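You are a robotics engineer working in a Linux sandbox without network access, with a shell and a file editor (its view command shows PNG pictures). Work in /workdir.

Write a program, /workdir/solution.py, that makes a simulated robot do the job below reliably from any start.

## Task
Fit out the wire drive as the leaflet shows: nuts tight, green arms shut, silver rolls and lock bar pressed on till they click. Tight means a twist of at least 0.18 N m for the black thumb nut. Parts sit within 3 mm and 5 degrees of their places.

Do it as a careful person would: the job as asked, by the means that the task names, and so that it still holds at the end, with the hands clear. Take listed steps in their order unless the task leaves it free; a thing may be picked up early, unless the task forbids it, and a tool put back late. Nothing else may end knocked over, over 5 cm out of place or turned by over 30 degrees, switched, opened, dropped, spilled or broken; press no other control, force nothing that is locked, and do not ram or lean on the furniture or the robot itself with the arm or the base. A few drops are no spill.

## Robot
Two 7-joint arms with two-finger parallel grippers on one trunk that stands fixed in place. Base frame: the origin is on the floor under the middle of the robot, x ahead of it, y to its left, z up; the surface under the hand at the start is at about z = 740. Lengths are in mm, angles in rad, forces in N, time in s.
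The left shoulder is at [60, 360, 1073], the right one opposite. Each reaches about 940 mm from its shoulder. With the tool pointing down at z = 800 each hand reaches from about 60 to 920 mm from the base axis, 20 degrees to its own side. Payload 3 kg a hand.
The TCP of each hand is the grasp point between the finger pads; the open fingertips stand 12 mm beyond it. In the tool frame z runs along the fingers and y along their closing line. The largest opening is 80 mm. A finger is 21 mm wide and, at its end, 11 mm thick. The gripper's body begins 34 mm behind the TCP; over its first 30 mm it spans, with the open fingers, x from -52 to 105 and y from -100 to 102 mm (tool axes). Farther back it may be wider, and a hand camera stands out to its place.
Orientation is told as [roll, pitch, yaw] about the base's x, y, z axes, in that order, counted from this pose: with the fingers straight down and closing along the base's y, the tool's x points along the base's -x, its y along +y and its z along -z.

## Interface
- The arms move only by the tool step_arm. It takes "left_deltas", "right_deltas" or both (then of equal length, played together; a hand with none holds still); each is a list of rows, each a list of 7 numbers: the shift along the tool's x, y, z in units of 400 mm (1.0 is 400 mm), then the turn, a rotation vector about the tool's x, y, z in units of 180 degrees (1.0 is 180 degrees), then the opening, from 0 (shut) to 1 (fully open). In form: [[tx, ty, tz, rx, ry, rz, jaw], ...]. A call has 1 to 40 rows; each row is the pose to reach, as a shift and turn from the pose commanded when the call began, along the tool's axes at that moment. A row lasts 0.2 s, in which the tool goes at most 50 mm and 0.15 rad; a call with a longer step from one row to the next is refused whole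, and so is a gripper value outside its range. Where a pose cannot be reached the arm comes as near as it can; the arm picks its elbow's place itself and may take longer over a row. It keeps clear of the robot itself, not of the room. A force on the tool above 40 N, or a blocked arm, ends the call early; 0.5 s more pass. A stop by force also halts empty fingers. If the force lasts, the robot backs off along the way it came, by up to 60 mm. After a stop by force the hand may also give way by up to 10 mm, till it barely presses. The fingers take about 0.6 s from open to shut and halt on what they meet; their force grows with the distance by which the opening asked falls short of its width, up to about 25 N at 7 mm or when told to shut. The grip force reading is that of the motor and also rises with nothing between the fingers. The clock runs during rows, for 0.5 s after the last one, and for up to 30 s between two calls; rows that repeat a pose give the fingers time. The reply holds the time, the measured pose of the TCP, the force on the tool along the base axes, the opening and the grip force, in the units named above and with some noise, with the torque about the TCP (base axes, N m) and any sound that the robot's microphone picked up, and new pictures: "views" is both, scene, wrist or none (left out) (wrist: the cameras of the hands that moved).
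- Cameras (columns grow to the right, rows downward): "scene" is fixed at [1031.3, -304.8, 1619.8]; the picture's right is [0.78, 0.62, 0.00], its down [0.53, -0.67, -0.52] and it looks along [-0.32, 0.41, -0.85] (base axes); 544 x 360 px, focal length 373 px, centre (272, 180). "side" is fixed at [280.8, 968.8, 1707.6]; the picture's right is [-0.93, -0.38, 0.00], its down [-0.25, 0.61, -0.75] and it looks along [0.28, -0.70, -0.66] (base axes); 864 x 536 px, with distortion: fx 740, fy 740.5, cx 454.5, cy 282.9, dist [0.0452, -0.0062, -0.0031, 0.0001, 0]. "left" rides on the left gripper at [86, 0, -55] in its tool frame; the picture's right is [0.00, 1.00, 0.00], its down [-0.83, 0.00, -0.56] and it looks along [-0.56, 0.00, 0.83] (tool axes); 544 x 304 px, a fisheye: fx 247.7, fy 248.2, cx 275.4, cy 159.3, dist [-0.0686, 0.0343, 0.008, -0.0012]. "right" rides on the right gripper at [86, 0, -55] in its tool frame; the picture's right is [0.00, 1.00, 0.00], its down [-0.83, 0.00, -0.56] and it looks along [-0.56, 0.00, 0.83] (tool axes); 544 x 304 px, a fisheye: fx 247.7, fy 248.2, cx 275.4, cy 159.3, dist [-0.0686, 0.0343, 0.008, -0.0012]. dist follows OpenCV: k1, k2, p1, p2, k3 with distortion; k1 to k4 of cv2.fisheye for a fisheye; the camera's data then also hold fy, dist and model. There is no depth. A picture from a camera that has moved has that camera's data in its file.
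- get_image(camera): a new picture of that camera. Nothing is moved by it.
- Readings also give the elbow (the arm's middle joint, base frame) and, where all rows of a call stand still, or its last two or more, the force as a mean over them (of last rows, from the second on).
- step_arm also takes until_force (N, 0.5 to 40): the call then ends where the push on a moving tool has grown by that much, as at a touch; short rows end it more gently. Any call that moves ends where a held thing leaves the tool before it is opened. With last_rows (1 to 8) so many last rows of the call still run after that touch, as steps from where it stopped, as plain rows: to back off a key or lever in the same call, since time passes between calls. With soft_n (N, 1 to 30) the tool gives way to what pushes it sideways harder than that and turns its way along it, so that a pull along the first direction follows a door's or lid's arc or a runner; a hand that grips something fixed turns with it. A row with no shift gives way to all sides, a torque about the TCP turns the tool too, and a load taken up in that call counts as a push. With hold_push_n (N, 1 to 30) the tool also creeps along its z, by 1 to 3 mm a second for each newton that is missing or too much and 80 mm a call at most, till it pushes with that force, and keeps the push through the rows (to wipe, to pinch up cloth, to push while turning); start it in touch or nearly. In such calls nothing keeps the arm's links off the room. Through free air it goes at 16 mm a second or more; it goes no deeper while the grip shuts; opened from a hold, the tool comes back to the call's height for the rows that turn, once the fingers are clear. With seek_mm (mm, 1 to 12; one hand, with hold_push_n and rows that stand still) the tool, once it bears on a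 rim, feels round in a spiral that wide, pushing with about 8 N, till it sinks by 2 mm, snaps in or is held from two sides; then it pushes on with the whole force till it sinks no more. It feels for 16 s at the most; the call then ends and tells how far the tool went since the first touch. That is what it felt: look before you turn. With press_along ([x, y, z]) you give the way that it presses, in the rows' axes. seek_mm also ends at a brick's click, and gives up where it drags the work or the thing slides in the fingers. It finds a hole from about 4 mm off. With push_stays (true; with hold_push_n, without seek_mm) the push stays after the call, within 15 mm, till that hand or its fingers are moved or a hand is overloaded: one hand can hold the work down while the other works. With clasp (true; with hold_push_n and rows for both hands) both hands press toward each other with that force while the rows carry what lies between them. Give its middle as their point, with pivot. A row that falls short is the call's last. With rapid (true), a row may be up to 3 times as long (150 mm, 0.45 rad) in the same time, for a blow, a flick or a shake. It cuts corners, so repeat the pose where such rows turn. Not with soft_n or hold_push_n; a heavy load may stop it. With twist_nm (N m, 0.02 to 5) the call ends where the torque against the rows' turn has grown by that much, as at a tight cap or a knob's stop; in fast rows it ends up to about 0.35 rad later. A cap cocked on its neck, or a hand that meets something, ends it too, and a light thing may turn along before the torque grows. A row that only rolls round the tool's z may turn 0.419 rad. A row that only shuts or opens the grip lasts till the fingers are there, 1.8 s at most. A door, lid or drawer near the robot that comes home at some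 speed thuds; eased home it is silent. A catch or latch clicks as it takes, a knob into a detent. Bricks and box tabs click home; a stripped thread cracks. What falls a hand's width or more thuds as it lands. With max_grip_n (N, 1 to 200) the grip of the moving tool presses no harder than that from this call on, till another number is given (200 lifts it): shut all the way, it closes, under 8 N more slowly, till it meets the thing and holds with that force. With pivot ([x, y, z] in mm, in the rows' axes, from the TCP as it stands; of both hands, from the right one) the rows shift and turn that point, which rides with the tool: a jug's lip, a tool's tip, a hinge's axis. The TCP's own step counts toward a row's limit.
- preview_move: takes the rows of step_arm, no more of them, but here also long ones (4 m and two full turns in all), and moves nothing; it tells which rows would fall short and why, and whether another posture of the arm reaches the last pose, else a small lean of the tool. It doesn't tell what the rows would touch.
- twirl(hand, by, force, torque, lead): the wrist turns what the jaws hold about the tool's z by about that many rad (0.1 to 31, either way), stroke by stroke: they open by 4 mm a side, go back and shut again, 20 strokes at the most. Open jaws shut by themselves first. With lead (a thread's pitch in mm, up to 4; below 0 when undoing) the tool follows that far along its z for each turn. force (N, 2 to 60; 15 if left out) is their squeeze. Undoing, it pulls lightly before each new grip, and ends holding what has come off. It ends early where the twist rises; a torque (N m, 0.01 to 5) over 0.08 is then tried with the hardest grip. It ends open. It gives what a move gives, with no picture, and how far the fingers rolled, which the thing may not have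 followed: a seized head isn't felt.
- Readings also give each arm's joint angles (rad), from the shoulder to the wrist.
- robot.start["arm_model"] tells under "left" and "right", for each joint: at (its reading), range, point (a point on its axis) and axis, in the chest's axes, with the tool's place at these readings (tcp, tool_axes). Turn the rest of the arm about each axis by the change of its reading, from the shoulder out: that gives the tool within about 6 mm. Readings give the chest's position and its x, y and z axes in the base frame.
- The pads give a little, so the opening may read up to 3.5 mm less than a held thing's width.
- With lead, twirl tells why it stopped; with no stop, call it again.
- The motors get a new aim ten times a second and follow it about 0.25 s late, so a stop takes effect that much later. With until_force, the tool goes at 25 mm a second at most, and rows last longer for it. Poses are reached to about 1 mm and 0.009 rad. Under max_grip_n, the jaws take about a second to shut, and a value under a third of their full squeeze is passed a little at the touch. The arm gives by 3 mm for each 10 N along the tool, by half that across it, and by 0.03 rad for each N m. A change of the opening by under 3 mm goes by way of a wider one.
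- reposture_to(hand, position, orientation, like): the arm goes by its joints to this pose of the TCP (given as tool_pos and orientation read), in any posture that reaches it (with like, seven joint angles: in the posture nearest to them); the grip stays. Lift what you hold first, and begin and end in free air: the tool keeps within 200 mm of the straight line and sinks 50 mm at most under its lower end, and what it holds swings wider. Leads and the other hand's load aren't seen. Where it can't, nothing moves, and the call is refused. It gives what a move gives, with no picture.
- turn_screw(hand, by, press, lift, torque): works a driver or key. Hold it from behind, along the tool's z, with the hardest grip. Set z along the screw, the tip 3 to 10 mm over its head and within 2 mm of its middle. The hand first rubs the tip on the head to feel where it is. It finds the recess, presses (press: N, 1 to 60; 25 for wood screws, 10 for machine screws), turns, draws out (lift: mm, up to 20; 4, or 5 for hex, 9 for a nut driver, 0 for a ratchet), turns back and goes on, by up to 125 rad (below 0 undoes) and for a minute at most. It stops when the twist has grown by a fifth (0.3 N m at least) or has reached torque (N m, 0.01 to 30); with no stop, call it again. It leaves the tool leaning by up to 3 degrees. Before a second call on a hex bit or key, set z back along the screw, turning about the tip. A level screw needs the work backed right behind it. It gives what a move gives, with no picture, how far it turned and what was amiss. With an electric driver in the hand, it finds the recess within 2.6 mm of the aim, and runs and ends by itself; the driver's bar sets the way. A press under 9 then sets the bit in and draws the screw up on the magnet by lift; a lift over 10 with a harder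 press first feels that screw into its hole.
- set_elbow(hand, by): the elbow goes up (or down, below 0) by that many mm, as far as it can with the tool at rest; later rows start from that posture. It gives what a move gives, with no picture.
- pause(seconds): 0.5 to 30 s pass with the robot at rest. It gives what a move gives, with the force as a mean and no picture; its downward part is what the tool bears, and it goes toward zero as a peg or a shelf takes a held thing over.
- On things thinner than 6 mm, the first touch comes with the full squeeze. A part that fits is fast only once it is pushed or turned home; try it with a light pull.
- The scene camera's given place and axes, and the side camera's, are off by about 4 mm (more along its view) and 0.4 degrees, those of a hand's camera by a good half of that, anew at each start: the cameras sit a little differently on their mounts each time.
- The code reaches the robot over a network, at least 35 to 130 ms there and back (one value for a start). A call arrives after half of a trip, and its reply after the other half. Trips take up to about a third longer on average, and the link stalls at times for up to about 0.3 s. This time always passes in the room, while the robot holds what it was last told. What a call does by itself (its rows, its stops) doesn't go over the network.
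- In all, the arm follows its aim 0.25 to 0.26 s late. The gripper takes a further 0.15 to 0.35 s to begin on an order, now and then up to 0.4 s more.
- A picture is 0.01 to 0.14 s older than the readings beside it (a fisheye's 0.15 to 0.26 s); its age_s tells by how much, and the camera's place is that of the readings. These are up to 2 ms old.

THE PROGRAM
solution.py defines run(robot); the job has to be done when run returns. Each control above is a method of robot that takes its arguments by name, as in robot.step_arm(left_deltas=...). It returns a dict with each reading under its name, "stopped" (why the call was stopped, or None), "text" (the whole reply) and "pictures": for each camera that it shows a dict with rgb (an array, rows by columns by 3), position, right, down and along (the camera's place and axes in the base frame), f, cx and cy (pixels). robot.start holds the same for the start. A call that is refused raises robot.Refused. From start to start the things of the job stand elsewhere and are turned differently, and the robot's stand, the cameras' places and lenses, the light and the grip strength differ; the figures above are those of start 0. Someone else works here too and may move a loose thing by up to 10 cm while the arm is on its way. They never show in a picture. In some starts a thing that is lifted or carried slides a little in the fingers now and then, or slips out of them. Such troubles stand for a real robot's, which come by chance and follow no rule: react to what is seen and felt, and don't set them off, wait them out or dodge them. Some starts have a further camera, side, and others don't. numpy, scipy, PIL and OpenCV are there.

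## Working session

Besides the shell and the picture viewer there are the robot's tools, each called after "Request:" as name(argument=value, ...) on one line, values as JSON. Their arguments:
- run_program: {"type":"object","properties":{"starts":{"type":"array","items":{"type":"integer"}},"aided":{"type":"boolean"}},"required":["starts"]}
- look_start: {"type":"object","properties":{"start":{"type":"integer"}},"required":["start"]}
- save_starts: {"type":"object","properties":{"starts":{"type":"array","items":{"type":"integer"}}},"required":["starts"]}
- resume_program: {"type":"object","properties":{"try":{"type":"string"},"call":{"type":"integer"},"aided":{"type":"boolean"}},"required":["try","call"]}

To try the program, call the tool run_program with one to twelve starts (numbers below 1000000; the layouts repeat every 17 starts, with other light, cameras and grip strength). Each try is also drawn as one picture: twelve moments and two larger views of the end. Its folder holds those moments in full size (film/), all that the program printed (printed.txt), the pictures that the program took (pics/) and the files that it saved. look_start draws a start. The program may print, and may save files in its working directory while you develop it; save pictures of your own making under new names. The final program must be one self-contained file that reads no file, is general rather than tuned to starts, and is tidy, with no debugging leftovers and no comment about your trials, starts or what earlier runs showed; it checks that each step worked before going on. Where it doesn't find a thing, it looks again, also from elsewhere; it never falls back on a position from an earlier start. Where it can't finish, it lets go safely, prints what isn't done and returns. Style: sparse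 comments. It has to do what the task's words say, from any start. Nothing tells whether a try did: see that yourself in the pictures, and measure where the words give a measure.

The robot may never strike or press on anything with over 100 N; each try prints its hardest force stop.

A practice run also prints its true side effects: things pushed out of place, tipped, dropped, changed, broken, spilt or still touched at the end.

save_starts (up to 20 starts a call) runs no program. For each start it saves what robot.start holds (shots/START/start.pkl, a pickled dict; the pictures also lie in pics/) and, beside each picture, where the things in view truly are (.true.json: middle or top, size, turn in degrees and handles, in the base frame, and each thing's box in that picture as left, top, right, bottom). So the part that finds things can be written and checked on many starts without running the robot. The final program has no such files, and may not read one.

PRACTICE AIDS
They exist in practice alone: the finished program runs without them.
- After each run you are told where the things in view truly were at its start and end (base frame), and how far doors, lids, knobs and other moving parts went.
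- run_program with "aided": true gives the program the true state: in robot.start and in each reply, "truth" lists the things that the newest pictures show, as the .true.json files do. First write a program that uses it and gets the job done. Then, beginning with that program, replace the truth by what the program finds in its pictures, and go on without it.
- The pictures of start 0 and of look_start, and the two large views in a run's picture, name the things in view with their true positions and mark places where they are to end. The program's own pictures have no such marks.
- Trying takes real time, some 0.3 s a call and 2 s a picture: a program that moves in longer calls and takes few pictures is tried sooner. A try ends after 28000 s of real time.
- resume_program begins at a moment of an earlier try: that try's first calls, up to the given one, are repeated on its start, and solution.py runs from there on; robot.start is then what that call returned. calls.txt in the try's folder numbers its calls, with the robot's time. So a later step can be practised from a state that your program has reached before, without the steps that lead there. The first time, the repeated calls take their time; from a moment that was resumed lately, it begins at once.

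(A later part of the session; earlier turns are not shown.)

View /workdir/v/a.png

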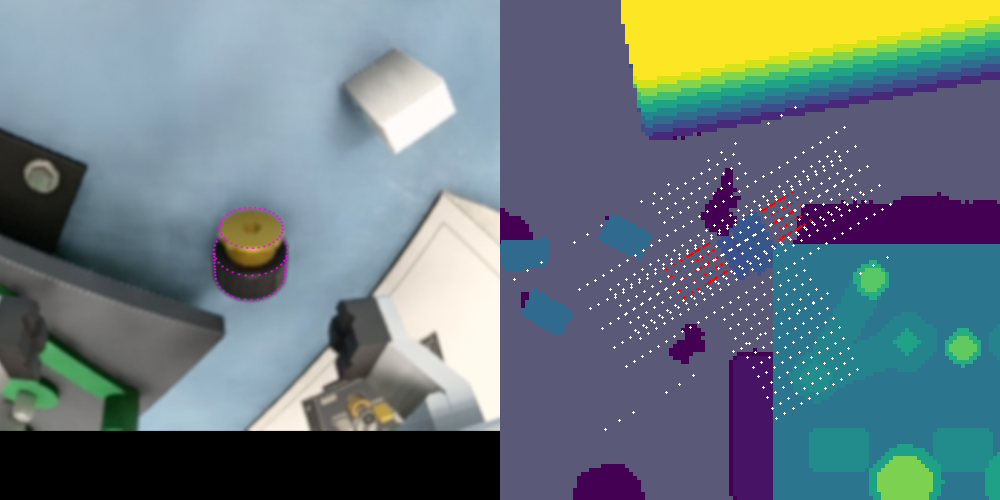

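```bash
cd /workdir; wc -l src/*.py; cat src/a_shapes.py src/b_vision.py
```

```text
  306 src/a_shapes.py
  225 src/b_vision.py
  259 src/c_scene.py
  144 src/c_stray.py
  176 src/d_hand.py
  504 src/e_job.py
 1614 total
"""Fits out the wire drive: gold rolls, thumb nuts, guides, arms, silver rolls, lock bar.

Lengths are in mm and angles in rad. Poses are 4x4 matrices in the base frame; a tool
pose is also written as a stance, (x, y, z, yaw, pitch, roll).
"""
import itertools
from dataclasses import dataclass
from functools import cached_property

import cv2
import numpy as np
from scipy import ndimage
from scipy.optimize import least_squares
from scipy.spatial.transform import Rotation

PI = np.pi
TOOL_DOWN = np.diag([-1.0, 1.0, -1.0, 1.0])


class GiveUp(Exception):
    pass


class Dropped(Exception):
    def __init__(self, kind, start, end):
        super().__init__(kind.name)
        self.kind, self.way = kind, np.linspace(start, end, 1 + int(length(end - start) / 70))


# ---------------------------------------------------------------- geometry

def frame(x=0.0, y=0.0, z=0.0, yaw=0.0, pitch=0.0, roll=0.0):
    cy, sy, cp, sp = np.cos(yaw), np.sin(yaw), np.cos(pitch), np.sin(pitch)
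    cr, sr = np.cos(roll), np.sin(roll)
    return np.array([[cy * cp, cy * sp * sr - sy * cr, cy * sp * cr + sy * sr, x],
                     [sy * cp, sy * sp * sr + cy * cr, sy * sp * cr - cy * sr, y],
                     [-sp, cp * sr, cp * cr, z],
                     [0, 0, 0, 1.0]])


def nudge(shift, rotation):
    pose = frame(*shift)
    pose[:3, :3] = Rotation.from_rotvec(rotation).as_matrix()
    return pose


def turned(pose, shift, rotation=(0, 0, 0)):
    """The pose shifted, and turned about its own origin, along the outer axes."""
    result = nudge((0, 0, 0), rotation) @ pose
    result[:3, 3] = pose[:3, 3] + shift
    return result


def turn_between(start, end):
    return Rotation.align_vectors([end], [start])[0].as_rotvec()


def stance_at(x, y, z, yaw=0.0, pitch=0.0, roll=0.0):
    return np.array([x, y, z, yaw, pitch, roll], float)


def raised(stance, height):
    return stance + stance_at(0, 0, height)


def tool_frame(stance):
    return frame(*stance) @ TOOL_DOWN


def inverse(pose):
    return np.linalg.inv(pose)


def apply(pose, points):
    return np.asarray(points, float) @ pose[:3, :3].T + pose[:3, 3]


def rotation_vector(pose):
    return Rotation.from_matrix(pose[:3, :3]).as_rotvec()


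def heading(vector):
    return np.arctan2(vector[1], vector[0])


def wrap(angle, period=2 * PI):
    return (angle + period / 2) % period - period / 2


def length(vectors):
    return np.linalg.norm(vectors, axis=-1)


def lattice(*axes):
    return np.array(list(itertools.product(*axes)), float)


class Prism:
    """An upright convex solid; edges names those that show: top, bottom, sides."""

    def __init__(self, outline, low, high, edges, solid):
        self.outline, self.low, self.high = outline, low, high
        self.edges, self.solid = edges, solid
        count = len(outline)
        self.corners = np.c_[np.tile(outline, (2, 1)), np.repeat([low, high], count)]
        self.sides = np.roll(outline, -1, 0) - outline
        walls = np.c_[self.sides[:, 1], -self.sides[:, 0], np.zeros(count)]
        walls /= length(walls)[:, None]
        self.normals = np.vstack([walls, [0, 0, 1], [0, 0, -1]])
        self.offsets = np.r_[(walls[:, :2] * outline).sum(1), high, -low]

    def depths(self, points):
        return (self.offsets - points @ self.normals.T).min(1)

    def hides(self, points, eye):
        outside = points @ self.normals.T - self.offsets + 0.25
        rate = (eye - points) @ self.normals.T
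        crossing = -outside / np.where(rate == 0, 1e-9, rate)
        return np.where(rate < 0, crossing, 0).max(1) < np.where(rate >= 0, crossing, 1).min(1)

    def edge_points(self, eye, spacing):
        """Rows of (point, direction) along the edges that can be seen from the eye."""
        facing = self.normals @ eye > self.offsets
        walls, lines = facing[:-2], []
        for i, (corner, side) in enumerate(zip(self.outline, self.sides)):
            if 't' in self.edges and (walls[i] or facing[-2]):
                lines.append((*corner, self.high, *side, 0))
            if 'b' in self.edges and (walls[i] or facing[-1]):
                lines.append((*corner, self.low, *side, 0))
            if 's' in self.edges and walls[i] != walls[i - 1]:
                lines.append((*corner, self.low, 0, 0, self.high - self.low))
        rows = []
        for line in np.array(lines):
            size = length(line[3:])
            count = max(1, int(size / spacing))
            rows += [(*(line[:3] + line[3:] * (k + 0.5) / count), *line[3:] / size)
                     for k in range(count)]
        return np.array(rows).reshape(-1, 6)


def disc(x, y, radius, low, high, edges='', solid=True):
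    count = 36 if radius > 10 else 18
    angles = np.arange(count) * 2 * PI / count
    outline = np.c_[x + radius * np.cos(angles), y + radius * np.sin(angles)]
    return Prism(outline, low, high, edges, solid)


def block(x, y, long, wide, low, high, edges='', solid=True, yaw=0.0):
    corners = np.array([[1, -1, 0], [1, 1, 0], [-1, 1, 0], [-1, -1, 0]]) * [long / 2, wide / 2, 0]
    return Prism(apply(frame(x, y, 0, yaw), corners)[:, :2], low, high, edges, solid)


def link(end, wide, low, high, edges):
    return block(end[0] / 2, end[1] / 2, length(end), wide, low, high, edges, yaw=heading(end))


# ---------------------------------------------------------------- the kit

@dataclass(eq=False)
class Kind:
    name: str
    colour: str
    size: tuple
    shapes: list
    grip_height: float
    round: bool = False
    reversible: bool = False

    @cached_property
    def corners(self):
        return np.vstack([shape.corners for shape in self.shapes if shape.solid])

    @cached_property
    def filling(self):
        """Points all through the part."""
        points = lattice(*(np.linspace(-size / 2, size / 2, int(size / 4) + 2) for size in self.size))
        return points[length(points[:, :2]) < self.size[0] / 2 + 1] if self.round else points

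    def core(self, closing):
        """Points that pads closing along this line can bear on, as seen along it."""
        if self.round and abs(closing[2]) < 0.7:
            return lattice((0,), (0,), np.linspace(self.shapes[0].low, self.shapes[0].high, 9))
        return self.filling * (0.8 if self.round else 1)

    @property
    def coats(self):
        """The colour of each solid."""
        return [self.colour, 'gold', 'gold'] if self is NUT else [self.colour]

    def attitude(self, up):
        """From the upward direction in the part's axes: quarter turns short of upright, and tilt."""
        x, y, z = np.moveaxis(np.abs(up), -1, 0)
        side = np.hypot(x, y) if self.round else np.maximum(x, y)
        standing = 2 * ((up[..., 2] < 0) & (not self.reversible))
        lying = 1 + ((y > x) & (self is BAR))
        return np.where(z > side, standing, lying), np.arccos(np.clip(np.maximum(z, side), 0, 1))


def roll(name, colour, bore):
    shapes = [disc(0, 0, 19.7, -6, 6, 'tb'), disc(0, 0, bore, 5.9, 6, 't', solid=False)]
    return Kind(name, colour, (40, 40, 12), shapes, 8.5, round=True, reversible=True)


def guide(colour, shade):
    return Kind(colour + ' guide', shade, (24, 12, 34), [block(0, 0, 24, 12, -17, 17, 'tbs')], 12)


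GOLD = roll('gold roll', 'gold', 8.8)
SILVER = roll('silver roll', 'pale', 5.4)
NUT = Kind('thumb nut', 'dark', (28, 28, 24),
           [disc(0, 0, 13.8, -1.3, 12, 'tbs'), disc(0, 0, 11.3, -12, -9.5, 'b'),
            disc(0, 0, 8, -9.5, -1.3)], 8.5, round=True)
GUIDES = BLUE, YELLOW, WHITE = guide('blue', 'blue'), guide('yellow', 'yellow'), guide('white', 'pale')
BAR = Kind('lock bar', 'red', (78, 22, 16), [block(0, 0, 78, 22, -8, 8, 'tbs')], 7, reversible=True)
KINDS = (GOLD, NUT, BLUE, YELLOW, WHITE, SILVER, BAR)

# The drive's frame lies on top of its plate, midway between the arms' pivots; x points
# from the gears to the handles and y to the side marked IN.
PLATE_HEIGHT = 40
PIVOT_Y = 92
ARM_OPEN = PI / 4
ROLL_PIN = np.array([-24.6, -55.9])
HANDLE = np.array([18.6, -67.8])


def drive_shapes():
    shapes = [block(-12.9, 0, 184.2, 228.8, -10, 0, 't'),
              block(-12.9, 0, 170, 215, -PLATE_HEIGHT, -10),
              block(-32, 0, 82, 280, -PLATE_HEIGHT, -35),
              disc(18.8, 0, 7.9, 0, 23.9, 'tsb'), disc(18.8, 0, 4.2, 23.9, 37.5, 'ts')]
    for y in (-88.3, 88.3):
        shapes.append(block(-95, y, 12.5, 34.5, 0, 0.1, 't', solid=False))
    for y in (-36, 36):
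        shapes += [disc(-65.5, y, 19.6, 0, 6.3, 't'), disc(-65.5, y, 7.6, 6.3, 17.8, 'tsb'),
                   disc(-65.5, y, 2.9, 17.8, 32, 'ts')]
    for y in (-78, 0, 78):
        shapes += [block(-45.1, y, 18.7, 30.7, 0, 9.2, 't'),
                   block(-45.1, y, 14, 25.9, 9.1, 9.2, 't', solid=False)]
    return shapes


def arm_shapes(side):
    pin, handle = ROLL_PIN * [1, side], HANDLE * [1, side]
    return [disc(0, 0, 12, 0, 5.9, 't'), disc(*pin, 15, 0, 5.9, 't'),
            link(pin, 16, 0, 5.9, 't'), link(handle, 13.8, 0, 5.9, 't'),
            disc(*handle, 7.8, 0, 23.6, 'ts'), disc(*handle, 4.3, 23.6, 35.6, 'ts'),
            disc(*pin, 3.9, 5.9, 19, 'ts'), disc(0, 0, 6, 5.9, 10)]


def arm_frame(side, angle):
    return frame(0, side * PIVOT_Y, 0, side * angle)


DRIVE = drive_shapes()
ARMS = {1: arm_shapes(1), -1: arm_shapes(-1)}


@dataclass(eq=False)
class Seat:
    label: str
    kind: Kind
    place: tuple
    lead_in: float
    push: float
    clicks: bool = False
    hand_yaws: tuple = (-PI / 2, PI / 2)


# In the leaflet's order; lead_in is the height above its place at which a part meets it.
GOLD_SEATS = [Seat('left gold roll', GOLD, (-65.5, 36, 12.2), 26, 6),
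              Seat('right gold roll', GOLD, (-65.5, -36, 12.2), 26, 6)]
NUT_SEATS = [Seat('left thumb nut', NUT, (-65.5, 36, 30.2), 14, 4),
             Seat('right thumb nut', NUT, (-65.5, -36, 30.2), 14, 4)]
GUIDE_SEATS = [Seat('blue guide', BLUE, (-45.1, 78, 17), 9.2, 6),
               Seat('white guide', WHITE, (-45.1, -78, 17), 9.2, 6),
               Seat('yellow guide', YELLOW, (-45.1, 0, 17), 9.2, 6)]
SILVER_SEATS = [Seat('left silver roll', SILVER, (-24.6, 36.1, 12), 13, 12, True, (0,)),
                Seat('right silver roll', SILVER, (-24.6, -36.1, 12), 13, 12, True, (0,))]
BAR_SEAT = Seat('lock bar', BAR, (18.7, 0, 32), 13.5, 12, clicks=True)
SEATS = GOLD_SEATS + NUT_SEATS + GUIDE_SEATS + SILVER_SEATS + [BAR_SEAT]


@dataclass(eq=False)
class Part:
    kind: Kind
    pose: np.ndarray
    score: float = 1.0
    tumbled: bool = False

    @property
    def upright(self):
        turns, tilt = self.kind.attitude(self.pose[2, :3])
        return turns == 0 and tilt < 0.06

    @property
    def centre(self):
        return self.pose[:3, 3]

    @property
    def body(self):
        return self.kind.shapes, self.pose

    def overlaps(self, other):
        own, theirs = apply(self.pose, self.kind.filling), apply(other.pose, other.kind.corners)
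        level = (own[:, 2] > theirs[:, 2].min() + 3) & (own[:, 2] < theirs[:, 2].max() - 3)
        return (length(own[level, :2] - other.centre[:2]) < 0.4 * other.kind.size[1]).any()


# ---------------------------------------------------------------- pictures

# The bench's light blue as log(R/G), log(B/G); each camera's cast is measured against it.
BENCH_TINT = np.array([-0.21, 0.13])


class Camera:
    """A hand's fisheye camera; mount is its pose in the tool frame."""

    def __init__(self, picture, tool):
        self.focal = np.array([picture['f'], picture.get('fy', picture['f'])])
        self.centre = np.array([picture['cx'], picture['cy']])
        self.distortion = np.asarray(picture['dist'], float)
        pose = frame(*picture['position'])
        pose[:3, :3] = Rotation.from_matrix(
            np.array([picture['right'], picture['down'], picture['along']]).T).as_matrix()
        self.mount = inverse(tool) @ pose
        self.bench_tint = None
        self.shape = picture['rgb'].shape[:2]
        pixels = np.indices(self.shape)[::-1].transpose(1, 2, 0)
        self.rays = self.rays_through(pixels)
        self.in_lens = length(pixels - self.centre) < 255

    def bend(self, angle):
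        return angle * np.polyval([*self.distortion[::-1], 1], angle ** 2)

    def rays_through(self, pixels):
        flat = (pixels - self.centre) / self.focal
        radius = length(flat) + 1e-9
        table = np.linspace(0, 1.5, 600)
        angle = np.interp(radius, self.bend(table), table)
        return np.concatenate([flat * (np.sin(angle) / radius)[..., None],
                               np.cos(angle)[..., None]], -1)

    def project(self, points):
        radius = length(points[..., :2]) + 1e-9
        angle = np.minimum(np.arctan2(radius, points[..., 2]), 1.6)
        return points[..., :2] * (self.bend(angle) / radius)[..., None] * self.focal + self.centre


class View:
    def __init__(self, camera, rgb, tool, opening):
        self.camera, self.tool = camera, tool
        self.image = cv2.GaussianBlur(rgb.astype(np.float32), (0, 0), 0.7)
        own = np.zeros(camera.shape, np.uint8)
        for side in (1, -1):
            pad = lattice((-11, 11), (0, 13), (-9, 13))
            root = np.r_[lattice((-11, 11), (6, 13), (-8,)), lattice((-13, 13), (10, 27), (-22, -34))]
            for piece in (pad, root):
                self.paint(own, apply(tool, (piece + [0, opening / 2 - 0.5, 0]) * [1, side, 1]))
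        self.clear = camera.in_lens & (grow(own, 2) == 0)
        self.clear[int(0.9 * camera.shape[0]):] = False

    @property
    def pose(self):
        return self.tool @ self.camera.mount

    @property
    def eye(self):
        return self.pose[:3, 3]

    @cached_property
    def dots(self):
        """How much darker than their surroundings small spots are."""
        depth = cv2.morphologyEx(np.log(self.image.mean(2) + 3), cv2.MORPH_BLACKHAT, np.ones((11, 11)))
        return grow(depth, 2) * self.clear

    def project(self, points):
        return self.camera.project(apply(inverse(self.pose), points))

    def on_level(self, pixels, z):
        rays = self.camera.rays_through(np.asarray(pixels, float)) @ self.pose[:3, :3].T
        return self.eye + rays * ((z - self.eye[2]) / np.minimum(rays[..., 2:], -1e-3))

    def sample(self, image, points):
        """The image's values where the points are seen, 0 outside the picture."""
        pixels = self.project(points)
        return ndimage.map_coordinates(image, np.moveaxis(pixels, -1, 0)[::-1], order=0)

    def paint(self, canvas, points, origin=0):
        hull = cv2.convexHull(np.round((self.project(points) - origin) * 16).astype(np.int32))
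        cv2.fillConvexPoly(canvas, hull, 1, shift=4)

    def cover(self, bodies):
        canvas = np.zeros(self.camera.shape, np.uint8)
        for shapes, pose in bodies:
            for shape in shapes:
                sides = [shape.corners]
                if length(shape.sides).max() > 50:
                    steps = np.tile(shape.sides, (2, 1)) @ np.eye(2, 3)
                    sides = [shape.corners + steps * k / 6 for k in range(6)]
                self.paint(canvas, apply(pose, np.vstack(sides)))
        return canvas

    def colours(self):
        """Masks by colour name; shadows keep the bench's tint, so they count as bench."""
        logs = np.log(self.image + 3)
        tint = np.dstack([logs[..., 0] - logs[..., 1], logs[..., 2] - logs[..., 1]])
        light = self.image.mean(2)
        if self.camera.bench_tint is None:
            lit = tint[self.clear & (light > np.percentile(light, 50))]
            lit = lit[lit[:, 1] - lit[:, 0] > np.percentile(lit[:, 1] - lit[:, 0], 95) - 0.12]
            self.camera.bench_tint = np.median(lit, 0)
        white = self.camera.bench_tint - BENCH_TINT
        red, blue = np.moveaxis(tint - white, 2, 0)
        soft = cv2.GaussianBlur(tint, (0, 0), 0.8) - white
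        blueness = soft @ BENCH_TINT / (BENCH_TINT @ BENCH_TINT)
        masks = {'bench': (blueness > 0.5) & (length(soft - BENCH_TINT) < 0.22) & (light > 8)}
        lit = light[masks['bench'] & self.clear]
        level = np.percentile(lit, 60) if lit.size > 500 else np.percentile(light, 80)
        bright = self.image.max(2) > 0.2 * level
        masks['red'] = bright & (red > 0.5) & (blue > -0.5 * red)
        masks['blue'] = bright & (blue - red > 0.8) & (blue > 0.15)
        masks['green'] = bright & (red < -0.28) & (blue < -0.2)
        masks['yellow'] = bright & (blue < -0.24) & (red > -0.13) & ~masks['red']
        grey = (blueness <= 0.5) & ~(masks['red'] | masks['green'] | masks['yellow'])
        masks['dark'], masks['pale'] = grey & (light < 0.72 * level), grey & (light > 0.52 * level)
        glare = masks['pale'] & (self.image[..., :2].min(2) > min(215, 1.25 * level))
        creamy = (self.image[..., :2].min(2) > 225) & (np.maximum(blue, tint[..., 1]) < -0.08)
        masks['gold'] = ndimage.binary_propagation(masks['yellow'] | creamy, mask=glare)
        return {name: mask & self.clear for name, mask in masks.items()}


def grow(mask, radius):
    size = 2 * radius + 1
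    return cv2.dilate(mask.astype(np.uint8) if mask.dtype == bool else mask,
                      cv2.getStructuringElement(cv2.MORPH_ELLIPSE, (size, size)))


def hidden(points, eye, bodies):
    result = np.zeros(len(points), bool)
    for shapes, pose in bodies:
        back = inverse(pose)
        local, local_eye = apply(back, points), apply(back, eye)
        for shape in shapes:
            if shape.solid:
                result |= shape.hides(local, local_eye)
    return result


def nearest_edges(image, pixels, normals, reach):
    """Offset and strength of the clearest edge along each normal."""
    steps = np.arange(-reach - 1, reach + 1.01, 0.5)
    profile = 0
    for aside in (-1, 0, 1):
        start = pixels + aside * normals[:, ::-1] * [-1, 1]
        where = (start[:, None] + normals[:, None] * steps[:, None]).astype(np.float32)
        profile = profile + cv2.remap(image, where[..., 0], where[..., 1], cv2.INTER_CUBIC) / 3
    slope = length(profile[:, 2:] - profile[:, :-2])
    before, here, after = slope[:, :-2], slope[:, 1:-1], slope[:, 2:]
    steps = steps[2:-2]
    merit = np.sqrt(here) * ((here >= after) & (here > before)) * np.exp(-(steps / reach) ** 2)
    best = np.arange(len(pixels)), merit.argmax(1)
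    curve = np.minimum(before[best] - 2 * here[best] + after[best], -1e-6)
    offset = steps[best[1]] + 0.5 * np.clip(0.5 * (before[best] - after[best]) / curve, -0.5, 0.5)
    return offset, here[best] * (merit[best] > 0)


def match_edges(view, bodies, others, reach):
    """Pairs model edge points with picture edges: body index, point, pixel, normal, weight."""
    index, local, world = [], [], []
    for k, (shapes, pose) in enumerate(bodies):
        spacing = max(1.5, length(view.eye - pose[:3, 3]) / 90)
        for shape in shapes:
            rows = shape.edge_points(apply(inverse(pose), view.eye), spacing)
            ends = np.stack([apply(pose, rows[:, :3]), apply(pose, rows[:, :3] + rows[:, 3:])], 1)
            seen = view.sample(view.clear, ends[:, 0])
            seen[seen] = ~hidden(ends[seen, 0], view.eye, bodies + others)
            index += [k] * seen.sum()
            local.append(rows[seen, :3])
            world.append(ends[seen])
    if len(index) < 8:
        return None
    pixels = view.project(np.vstack(world))
    along = pixels[:, 1] - pixels[:, 0]
    normals = along[:, ::-1] * [1, -1] / (length(along)[:, None] + 1e-9)
    offset, strength = nearest_edges(view.image, pixels[:, 0], normals, reach)
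    return (np.array(index), np.vstack(local), pixels[:, 0] + normals * offset[:, None], normals,
            np.clip((strength - 2) / 10, 0, 1))


def align(views, model, slack, reaches, others=()):
    """Fits the parameters of model(x) -> bodies to the edges in the views.

    The parameters start at 0 and slack tells how far each may be off. Returns them with
    the share of the model's edges that lie on an edge of the pictures.
    """
    x, share = np.zeros(len(slack)), 0.0
    for reach in reaches:
        bodies = model(x)
        matches = [(view, match_edges(view, bodies, list(others), reach)) for view in views]
        matches = [(view, match) for view, match in matches if match]
        if not matches:
            return x, 0.0

        def misses(x):
            poses = np.array([pose for _, pose in model(x)])
            result = []
            for view, (index, points, pixels, normals, _) in matches:
                world = np.einsum('nij,nj->ni', poses[index, :3, :3], points) + poses[index, :3, 3]
                result.append(((view.project(world) - pixels) * normals).sum(1))
            return np.concatenate(result)

        def residuals(x):
            miss = misses(x) / scale
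            return np.r_[weights * scale * np.sign(miss) * np.sqrt(np.log1p(miss ** 2)), x / slack]

        weights, scale = np.concatenate([match[4] for _, match in matches]), reach / 4
        x = least_squares(residuals, x, x_scale=slack, max_nfev=8).x
        share = np.mean((np.abs(misses(x)) < 1) * np.minimum(1, 3 * weights))
    model(x)
    return x, share


def align_part(views, kind, pose, slack, others, reaches=(5, 3, 2), axes=np.eye(3)):
    """Fits one part; slack gives its play along and about the axes. Returns pose and share."""
    free = np.flatnonzero(slack)

    def placed(x):
        return turned(pose, *(x @ np.eye(6)[free]).reshape(2, 3) @ axes.T)

    x, share = align(views, lambda x: [(kind.shapes, placed(x))], np.array(slack, float)[free], reaches, others)
    return placed(x), share
```

```bash
cd /workdir; cat src/c_scene.py src/c_stray.py
```

```text
# ---------------------------------------------------------------- the bench and what is on it

CELL = 2.5
MAP_ORIGIN = np.array([250.0, -750.0])
MAP_SHAPE = (400, 640)
MAP_POINTS = np.indices(MAP_SHAPE).transpose(1, 2, 0) * CELL + MAP_ORIGIN


def map_level(z):
    return np.dstack([MAP_POINTS, np.full(MAP_SHAPE, float(z))])


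def map_value(grid, points):
    cells = np.round((points[..., :2] - MAP_ORIGIN) / CELL).astype(int)
    return grid[np.clip(cells[..., 0], 0, MAP_SHAPE[0] - 1), np.clip(cells[..., 1], 0, MAP_SHAPE[1] - 1)]


def draw_outline(grid, points, origin, value=1, cell=CELL):
    cells = np.round((points[:, 1::-1] - origin[::-1]) / cell * 16).astype(np.int32)
    cv2.fillConvexPoly(grid, cv2.convexHull(cells), float(value), shift=4)


def resting_poses(kind):
    """The ways in which a part can lie, each with its lowest point at z = 0."""
    yaws = [0.0] if kind.round else np.arange(0, PI, PI / 12)
    return [frame(0, 0, kind.size[2] / 2, yaw) for yaw in yaws]


def match_outline(view, votes, known, kind, rests, pixels):
    """Slides a part, as seen from straight above, over a blob; returns the best match.

    Walls take on the bench's colour, so the top face counts most.
    """
    top = apply(rests[0], kind.corners)[:, 2].max()
    spots = view.on_level(pixels, top)[:, :2]
    middle = spots.mean(0)
    slant = (view.eye[:2] - middle) / (view.eye[2] - top)
    half = int(max(kind.size) * 0.55 + max(kind.size) * min(length(slant), 2.5) + 8)
    low, high = spots.min(0) - half, spots.max(0) + half + 1
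    points = np.dstack(np.meshgrid(*map(np.arange, low, high), top, indexing='ij'))
    votes, known = view.sample(votes * known, points), view.sample(known.astype(np.float32), points)
    best = Part(kind, rests[0], 0)
    for rest in rests:
        corners = apply(rest, kind.corners)
        depth = top - corners[:, 2:]
        flat = corners[:, :2] + (view.eye[:2] - middle - corners[:, :2]) * depth / (view.eye[2] - top + depth)
        face, whole = np.zeros((2, 2 * half + 1, 2 * half + 1), np.uint8)
        draw_outline(face, flat[depth[:, 0] < 5], np.full(2, -half), cell=1)
        draw_outline(whole, flat, np.full(2, -half), cell=1)
        inside, ring = face + 0.15 * (whole - face), grow(whole, 4) - grow(whole, 1)
        hits, seen, spill, seen_ring = (
            cv2.matchTemplate(image, np.float32(stencil / stencil.sum()), cv2.TM_CCORR)
            for stencil in (inside, ring) for image in (votes, known))
        score = hits / np.maximum(seen, 0.5) - 1.5 * spill / (seen_ring + 0.1) - 0.2 * (1 - seen)
        cell = np.unravel_index(score.argmax(), score.shape)
        if score[cell] > best.score:
            best = Part(kind, frame(*(low + half + cell)) @ rest, float(score[cell]))
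    return best


def refine_on_bench(view, part, others):
    pose, share = align_part([view], part.kind, part.pose, (3, 3, 0, 0, 0, 0.3), others, (4, 2.5, 2))
    return Part(part.kind, pose, (part.score + share) / 2)


def best_apart(parts):
    """Of parts that claim the same place, keeps the best match."""
    kept = []
    for part in sorted(parts, key=lambda part: -part.score - part.tumbled):
        if not any(part.overlaps(other) for other in kept):
            kept.append(part)
    return kept


class Scene:
    def __init__(self, bench):
        self.bench = bench
        self.drive = None
        self.arm_angles = {1: ARM_OPEN, -1: ARM_OPEN}
        self.leaflet = []
        self.loose = []
        self.fitted = {}
        self.free = np.zeros(MAP_SHAPE, bool)
        self.paper_edge = np.zeros((0, 2))

    def seat_pose(self, seat):
        return self.drive @ frame(*seat.place, PI / 2)

    def drive_bodies(self, drive=None, angles=None):
        drive = self.drive if drive is None else drive
        angles = angles or self.arm_angles
        return [(DRIVE, drive)] + [(ARMS[side], drive @ arm_frame(side, angles[side])) for side in ARMS]

    def parts(self):
        return self.loose + list(self.fitted.values())

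    def bodies(self, without=None):
        return self.drive_bodies() + self.leaflet + [part.body for part in self.parts() if part is not without]

    def intrusion(self, points):
        """How deep the points reach into the bench or anything known."""
        depths = [shape.depths(apply(inverse(pose), points)).max()
                  for shapes, pose in self.bodies() for shape in shapes if shape.solid]
        return max(0, self.bench - points[:, 2].min(), *depths)

    def missing(self, kind):
        return (sum(seat.kind is kind and seat not in self.fitted for seat in SEATS)
                - sum(part.kind is kind for part in self.loose))

    def heights(self, without=None):
        """Height maps with the obstacles widened by 2.5, 5 and 10 mm."""
        grid = np.full(MAP_SHAPE, self.bench, np.float32)
        solids = [apply(pose, shape.corners) for shapes, pose in self.bodies(without) for shape in shapes]
        for corners in sorted(solids, key=lambda corners: corners[:, 2].max()):
            draw_outline(grid, corners, MAP_ORIGIN, corners[:, 2].max())
        return [grow(grid, cells) for cells in (1, 2, 4)]

    def spot_drive(self, view):
        """Finds the two open green arms in a view from above."""
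        z = self.bench + PLATE_HEIGHT
        green = view.sample(view.colours()['green'], map_level(z + 5)).astype(np.float32)
        best = 0.5
        for yaw in np.arange(-PI, PI, PI / 45):
            stencil = np.zeros((101, 101), np.float32)
            for shapes, pose in self.drive_bodies(frame(yaw=yaw))[1:]:
                for shape in shapes:
                    draw_outline(stencil, apply(pose, shape.corners), np.full(2, -50 * CELL), 1)
            _, score, _, (col, row) = cv2.minMaxLoc(
                cv2.matchTemplate(green + np.float32(0.01), stencil, cv2.TM_CCORR_NORMED))
            if score > best:
                best, self.drive = score, frame(*MAP_POINTS[row + 50, col + 50], z, yaw)
        return self.drive is not None

    def fit_drive(self, views, reaches, place=False, mount=False):
        """Fits the arms' angles and, if asked, the drive's place and the camera's mount."""
        camera = views[0].camera
        drive, angles, old_mount = self.drive, self.arm_angles, camera.mount
        slack = np.r_[0.2, 0.2, np.array([20, 20, 10, 0.1])[:4 * place],
                      np.array([3, 3, 3, 0.006, 0.006, 0.006])[:6 * mount]]

        def model(x):
            self.arm_angles = {1: angles[1] + x[0], -1: angles[-1] + x[1]}
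            if place:
                self.drive = drive @ frame(*x[2:6])
                self.bench = self.drive[2, 3] - PLATE_HEIGHT
            if mount:
                camera.mount = old_mount @ nudge(x[-6:-3], x[-3:])
            return self.drive_bodies()

        return align(views, model, slack, reaches, [part.body for part in self.fitted.values()])[1]

    def measure_arms(self, view):
        green = view.colours()['green']
        spine = np.vstack([np.linspace((0, 0), end, 12) for end in (ROLL_PIN, HANDLE)])

        def cover(side, angle):
            points = np.c_[spine * [1, side], np.full(len(spine), 5.9)]
            return view.sample(green, apply(self.drive @ arm_frame(side, angle), points)).sum()

        angles = np.arange(-0.1, 1.1, 0.02)
        for side in ARMS:
            counts = np.array([cover(side, angle) for angle in angles])
            self.arm_angles[side] = np.median(angles[counts >= counts.max() - 2])
        self.fit_drive([view], (8, 5, 3, 2))

    def note_leaflet(self, view, masks, off_drive):
        """Fits the leaflet's foot to the line along which paper meets the bench."""
        labels, count = ndimage.label(masks['pale'] & off_drive)
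        depth = np.maximum(-(view.camera.rays @ view.pose[2, :3]), 0.2)
        areas = ndimage.sum(((view.eye[2] - self.bench) / view.camera.focal[0]) ** 2 / depth ** 3,
                            labels, np.arange(count + 1))
        paper = (areas > 6000)[labels] & (labels > 0)
        rows, cols = np.nonzero(paper & (grow(masks['bench'], 1) > 0))
        points = view.on_level(np.c_[cols, rows], self.bench)[:, :2]
        near = length(points - self.drive[:2, 3]) < 500
        self.paper_edge = np.unique(np.vstack([self.paper_edge, np.round(points[near] / 3) * 3]), axis=0)
        best, foot = 25, None
        for yaw in np.arange(-0.8, 0.8, 0.01):
            back = self.paper_edge @ [np.cos(yaw), np.sin(yaw)]
            counts = np.convolve(np.bincount(np.clip(back / 2, 0, None).astype(int), minlength=3), [1, 1, 1], 'same')
            if counts.max() > best:
                best, foot = counts.max(), frame(yaw=yaw) @ frame(2 * counts.argmax() + 1, 0, self.bench)
        if foot is None:
            return
        local = apply(inverse(foot), np.c_[self.paper_edge, np.full(len(self.paper_edge), self.bench)])
        middle = np.median(local[np.abs(local[:, 0]) < 4, 1])
        spans = np.arange(0, 420, CELL)
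        ends = []
        for side in (-1, 1):
            probe = apply(foot, np.c_[spans * 0 + 14, middle + side * spans, spans * 0])
            bare = np.r_[map_value(self.free, probe), True].argmax()
            ends.append(middle + side * bare * CELL)
        if ends[1] - ends[0] < 100:
            return
        steps = [block(96 + 0.05 * z, np.mean(ends), 193 - 0.7 * z, ends[1] - ends[0], z, z + 12)
                 for z in range(0, 265, 12)]
        self.leaflet = [(steps, foot)]

    def note(self, view):
        """Updates the free bench, the leaflet and the loose parts from one view."""
        masks = view.colours()
        drive = self.drive_bodies() + [part.body for part in self.fitted.values()]
        off_drive = grow(view.cover(drive), 3) == 0
        plain = cv2.erode((masks['bench'] & off_drive).astype(np.uint8), np.ones((3, 3)))
        in_range = length(map_level(self.bench) - view.eye) < 3 * (view.eye[2] - self.bench)
        self.free |= (view.sample(plain, map_level(self.bench)) > 0) & in_range
        if view.eye[2] > self.bench + 180:
            self.note_leaflet(view, masks, off_drive)
        known = view.clear & off_drive & (grow(view.cover(self.leaflet), 2) == 0)
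        found = self.find_parts(view, masks, known)
        kept = []
        for old in self.loose:
            top = apply(old.pose, old.kind.filling)
            top = top[top[:, 2] > top[:, 2].max() - 1]
            if not (self.shows(view, old, known) and view.sample(masks['bench'], top).mean() > 0.6):
                kept.append(old)
        self.loose = best_apart(found + kept)
        return found

    def in_range(self, view, point, stretch=1.0):
        return length(point - view.eye) < stretch * min(430, 2.2 * (view.eye[2] - self.bench))

    def find_parts(self, view, masks, known):
        matches = []
        for kind in KINDS:
            mask = cv2.morphologyEx(np.uint8(masks[kind.colour] & known), cv2.MORPH_OPEN, np.ones((3, 3)))
            votes = ndimage.binary_fill_holes(mask)
            labels, count = ndimage.label(votes)
            for blob in (labels == k + 1 for k in range(count)):
                matches += self.match_blob(view, np.float32(votes), known, kind, blob, masks['bench'])
        refined = [refine_on_bench(view, part, self.drive_bodies()) for part in matches
                   if not any(other.score > part.score + 0.1 and other.overlaps(part) for other in matches)]
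        return [part for part in best_apart(refined) if part.score > 0.68 and self.shows(view, part, known)]

    def match_blob(self, view, votes, known, kind, blob, bench):
        """Matches for a blob of one colour, which may be made of up to three parts."""
        for _ in range(3):
            pixels = np.argwhere(blob)[:, ::-1]
            if len(pixels) < 25:
                return
            spot = view.on_level(pixels.mean(0), self.bench)
            area = len(pixels) * (length(spot - view.eye) / view.camera.focal[0]) ** 2
            if not (0.3 * kind.size[0] * kind.size[1] < area < 5000 and self.in_range(view, spot, 1.15)
                    and bench[(grow(blob, 4) > 0) & ~blob].mean() > 0.2):
                return
            rests = [frame(z=self.bench) @ rest for rest in resting_poses(kind)]
            part = match_outline(view, votes, known, kind, rests, pixels)
            if part.score < 0.55:
                return
            yield part
            blob = blob & (grow(view.cover([part.body]), 2) == 0)

    def shows(self, view, part, known):
        """Whether enough of the part is in the picture to tell what and where it is."""
        points = apply(part.pose, part.kind.corners * 1.15)
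        return (view.sample(view.camera.in_lens, points).all() and self.in_range(view, part.centre)
                and view.sample(known, apply(part.pose, part.kind.filling)).mean() > 0.85)


# ---------------------------------------------------------------- parts that have fallen

LYING = [frame(), frame(roll=PI), frame(pitch=PI / 2), frame(roll=PI / 2)]
HOLE_HEIGHT = -5


def laid_down(kind, pose, level):
    """The nearest pose in which the part lies flat at this level."""
    up = pose[2, :3]
    axis = np.argmax(np.abs(up))
    face = np.eye(3)[axis] * np.sign(up[axis])
    if kind.round:
        face = np.array([0, 0, np.sign(up[2])]) if abs(up[2]) > 0.7 else up * [1, 1, 0]
    flat = turned(pose, 0, turn_between(pose[:3, :3] @ face, (0, 0, 1)))
    flat[2, 3] += level - apply(flat, kind.corners)[:, 2].min()
    return flat


class Evidence:
    """What a view tells of a part in an unknown pose: pixels count for it or against it."""

    def __init__(self, scene, view, kind):
        self.view, self.kind = view, kind
        masks, light = view.colours(), view.image.mean(2)
        drive = grow(view.cover(scene.drive_bodies()), 2) > 0
        plate = (view.cover([(DRIVE[:1], scene.drive)]) > 0) & view.clear
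        known = grow(view.cover([part.body for part in scene.parts()] + scene.leaflet), 2) > 0
        bench = light[masks['bench']]
        masks['dark'] |= light < 0.3 * np.median(bench if bench.size else light)
        grey = np.median(light[plate]) if plate.any() else 0
        masks['dark'] &= ~drive | plate & (light < 0.5 * grey)
        masks['pale'] &= ~drive | plate & (light > 1.3 * grey)
        fittings = (grow(view.cover([(DRIVE[3:], scene.drive)]), 1) > 0) & (kind.colour == 'pale')
        against = np.where(plate, -0.6, np.where(drive, -0.2, -1.0))
        self.weights = {colour: np.float32(np.where(masks[colour], 1 - 0.7 * fittings, against) * (view.clear & ~known))
                        for colour in kind.coats}
        self.votes = np.max(list(self.weights.values()), 0)
        self.plate, self.beside = plate, masks['bench'] | drive | known

    def spots(self, scene):
        """Places of blobs that could be the part."""
        labels, count = ndimage.label(ndimage.binary_opening(self.votes > 0.5, iterations=2))
        for blob in (labels == k + 1 for k in range(count)):
            level = scene.drive[2, 3] if self.plate[blob].mean() > 0.5 else scene.bench
            spot = self.view.on_level(np.argwhere(blob).mean(0)[::-1], level + 10)
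            distance = length(spot - self.view.eye)
            area = blob.sum() * (distance / self.view.camera.focal[0]) ** 2
            rim = (grow(blob, 6) > grow(blob, 2)) & self.view.clear
            if distance < 420 and 150 < area < 3 * np.prod(sorted(self.kind.size)[1:]):
                if self.beside[rim].mean() > 0.5:
                    yield spot

    def support(self, pose):
        """The sum of the weights under the part's silhouette, and its area, both in mm2."""
        eye = apply(inverse(pose), self.view.eye)
        layers = sorted(zip(self.kind.shapes, self.kind.coats),
                        key=lambda layer: abs((layer[0].low + layer[0].high) / 2 - eye[2]))
        origin = np.round(self.view.project(pose[:3, 3])) - 80
        taken, total = np.zeros((161, 161), np.uint8), 0.0
        for shape, colour in layers:
            before = taken.copy()
            self.view.paint(taken, apply(pose, shape.corners), origin)
            rows, cols = np.nonzero(taken > before)
            total += ndimage.map_coordinates(self.weights[colour], [rows + origin[1], cols + origin[0]], order=0).sum()
        return np.array([total, taken.sum()]) * (length(eye) / self.view.camera.focal[0]) ** 2


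def climb(merit, pose, steps):
    best = merit(pose)
    for shift, turn in steps:
        moves = [move for move in np.diag(np.repeat([shift, turn], 3)) if move.any()]
        for _ in range(8):
            start = best
            for move, sign in itertools.product(moves, (1, -1)):
                trial = turned(pose, sign * move[:3], sign * move[3:])
                if (value := merit(trial)) > best:
                    best, pose = value, trial
            if best == start:
                break
    return best, pose


def hole_shows(view, pose):
    """How plainly the view shows the wire hole of a guide in this pose."""
    side = np.sign(pose[:3, 0] @ (view.eye - pose[:3, 3]))
    hole = apply(pose, (12 * side, 0, HOLE_HEIGHT))
    facing = side * pose[:3, 0] @ (view.eye - hole) / length(view.eye - hole)
    return (facing > 0.2) * view.sample(view.dots, hole[None])[0]


def fit_stray(scene, views, kind, spot):
    """The best pose for a part that lies anyhow near the spot."""
    clues = [Evidence(scene, view, kind) for view in views]
    grid = lattice(range(-45, 46, 3), range(-45, 46, 3), range(6, 76, 3)) + [*spot[:2], scene.bench]
    votes = sum(clue.view.sample(cv2.blur(clue.votes, (15, 15)), grid) for clue in clues)
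    middle = grid[np.argmax(ndimage.uniform_filter(votes.reshape(31, 31, -1), 3))]

    def merit(pose):
        return sum(clue.support(pose)[0] for clue in clues)

    if kind.round:
        starts = LYING[:1 + (kind is NUT)] + [frame(yaw=k * PI / 4) @ LYING[2] for k in range(8 if kind is NUT else 4)]
    else:
        starts = [frame(yaw=k * PI / 4) @ lying for k in range(4) for lying in (LYING[0], *LYING[2:])]
    rough = [climb(merit, frame(*middle) @ start, [(5, 0), (3, 0.3)]) for start in starts]
    fits = []
    for _, pose in sorted(rough, key=lambda found: -found[0])[:4]:
        _, pose = climb(merit, pose, [(2, 0.15), (1, 0.07)])
        guesses = [(pose, (3, 3, 3, 0.2, 0.2, 0.2), 0)]
        for level in (scene.bench, scene.drive[2, 3]):
            flat = laid_down(kind, pose, level)
            if abs(flat[2, 3] - pose[2, 3]) < 7:
                guesses.append((flat, (3, 3, 0, 0, 0, 0.2), 0.06))
        for guess, slack, bonus in guesses:
            fitted, share = align_part(views, kind, guess, slack, scene.bodies())
            total, area = sum(clue.support(fitted) for clue in clues)
            overlap = max(scene.intrusion(apply(fitted, kind.filling)) - 3, 0)
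            fits.append(Part(kind, fitted, (total / max(area, 1) + share) / 2 + bonus - overlap / 20, tumbled=True))
    best = max(fits, key=lambda part: part.score)
    if kind in GUIDES:
        best.pose = max(best.pose, best.pose @ frame(roll=PI),
                        key=lambda pose: sum(hole_shows(view, pose) for view in views))
    elif kind.reversible and best.pose[2, 2] < 0:
        best.pose = best.pose @ frame(roll=PI)
    return best


def find_slide(view, load, others):
    """How far a held part has slid along the fingers; None if it isn't seen to be held squarely."""
    def slid(by):
        return view.tool @ frame(z=by) @ load.pose

    if load.kind in GUIDES:
        slides = np.arange(-12, 10.1, 0.5)
        marks = np.array([hole_shows(view, slid(by)) for by in slides])
        slide = np.median(slides[marks > 0.8 * marks.max()]) if marks.max() > 0.3 else None
        return slide if slide is not None and slide > -6 else None
    fits = [align_part([view], load.kind, slid(by), (0.7, 0.7, 3, 0, 0.04, 0), others, axes=view.tool[:3, :3])
            for by in (0, 3, -3, 6, 9)]
    slides = np.array([(pose - slid(0))[:3, 3] @ view.tool[:3, 2] for pose, _ in fits])
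    shares = np.array([share for _, share in fits]) - 0.005 * np.abs(slides)
    return slides[shares.argmax()] if shares.max() > 0.45 else None
```

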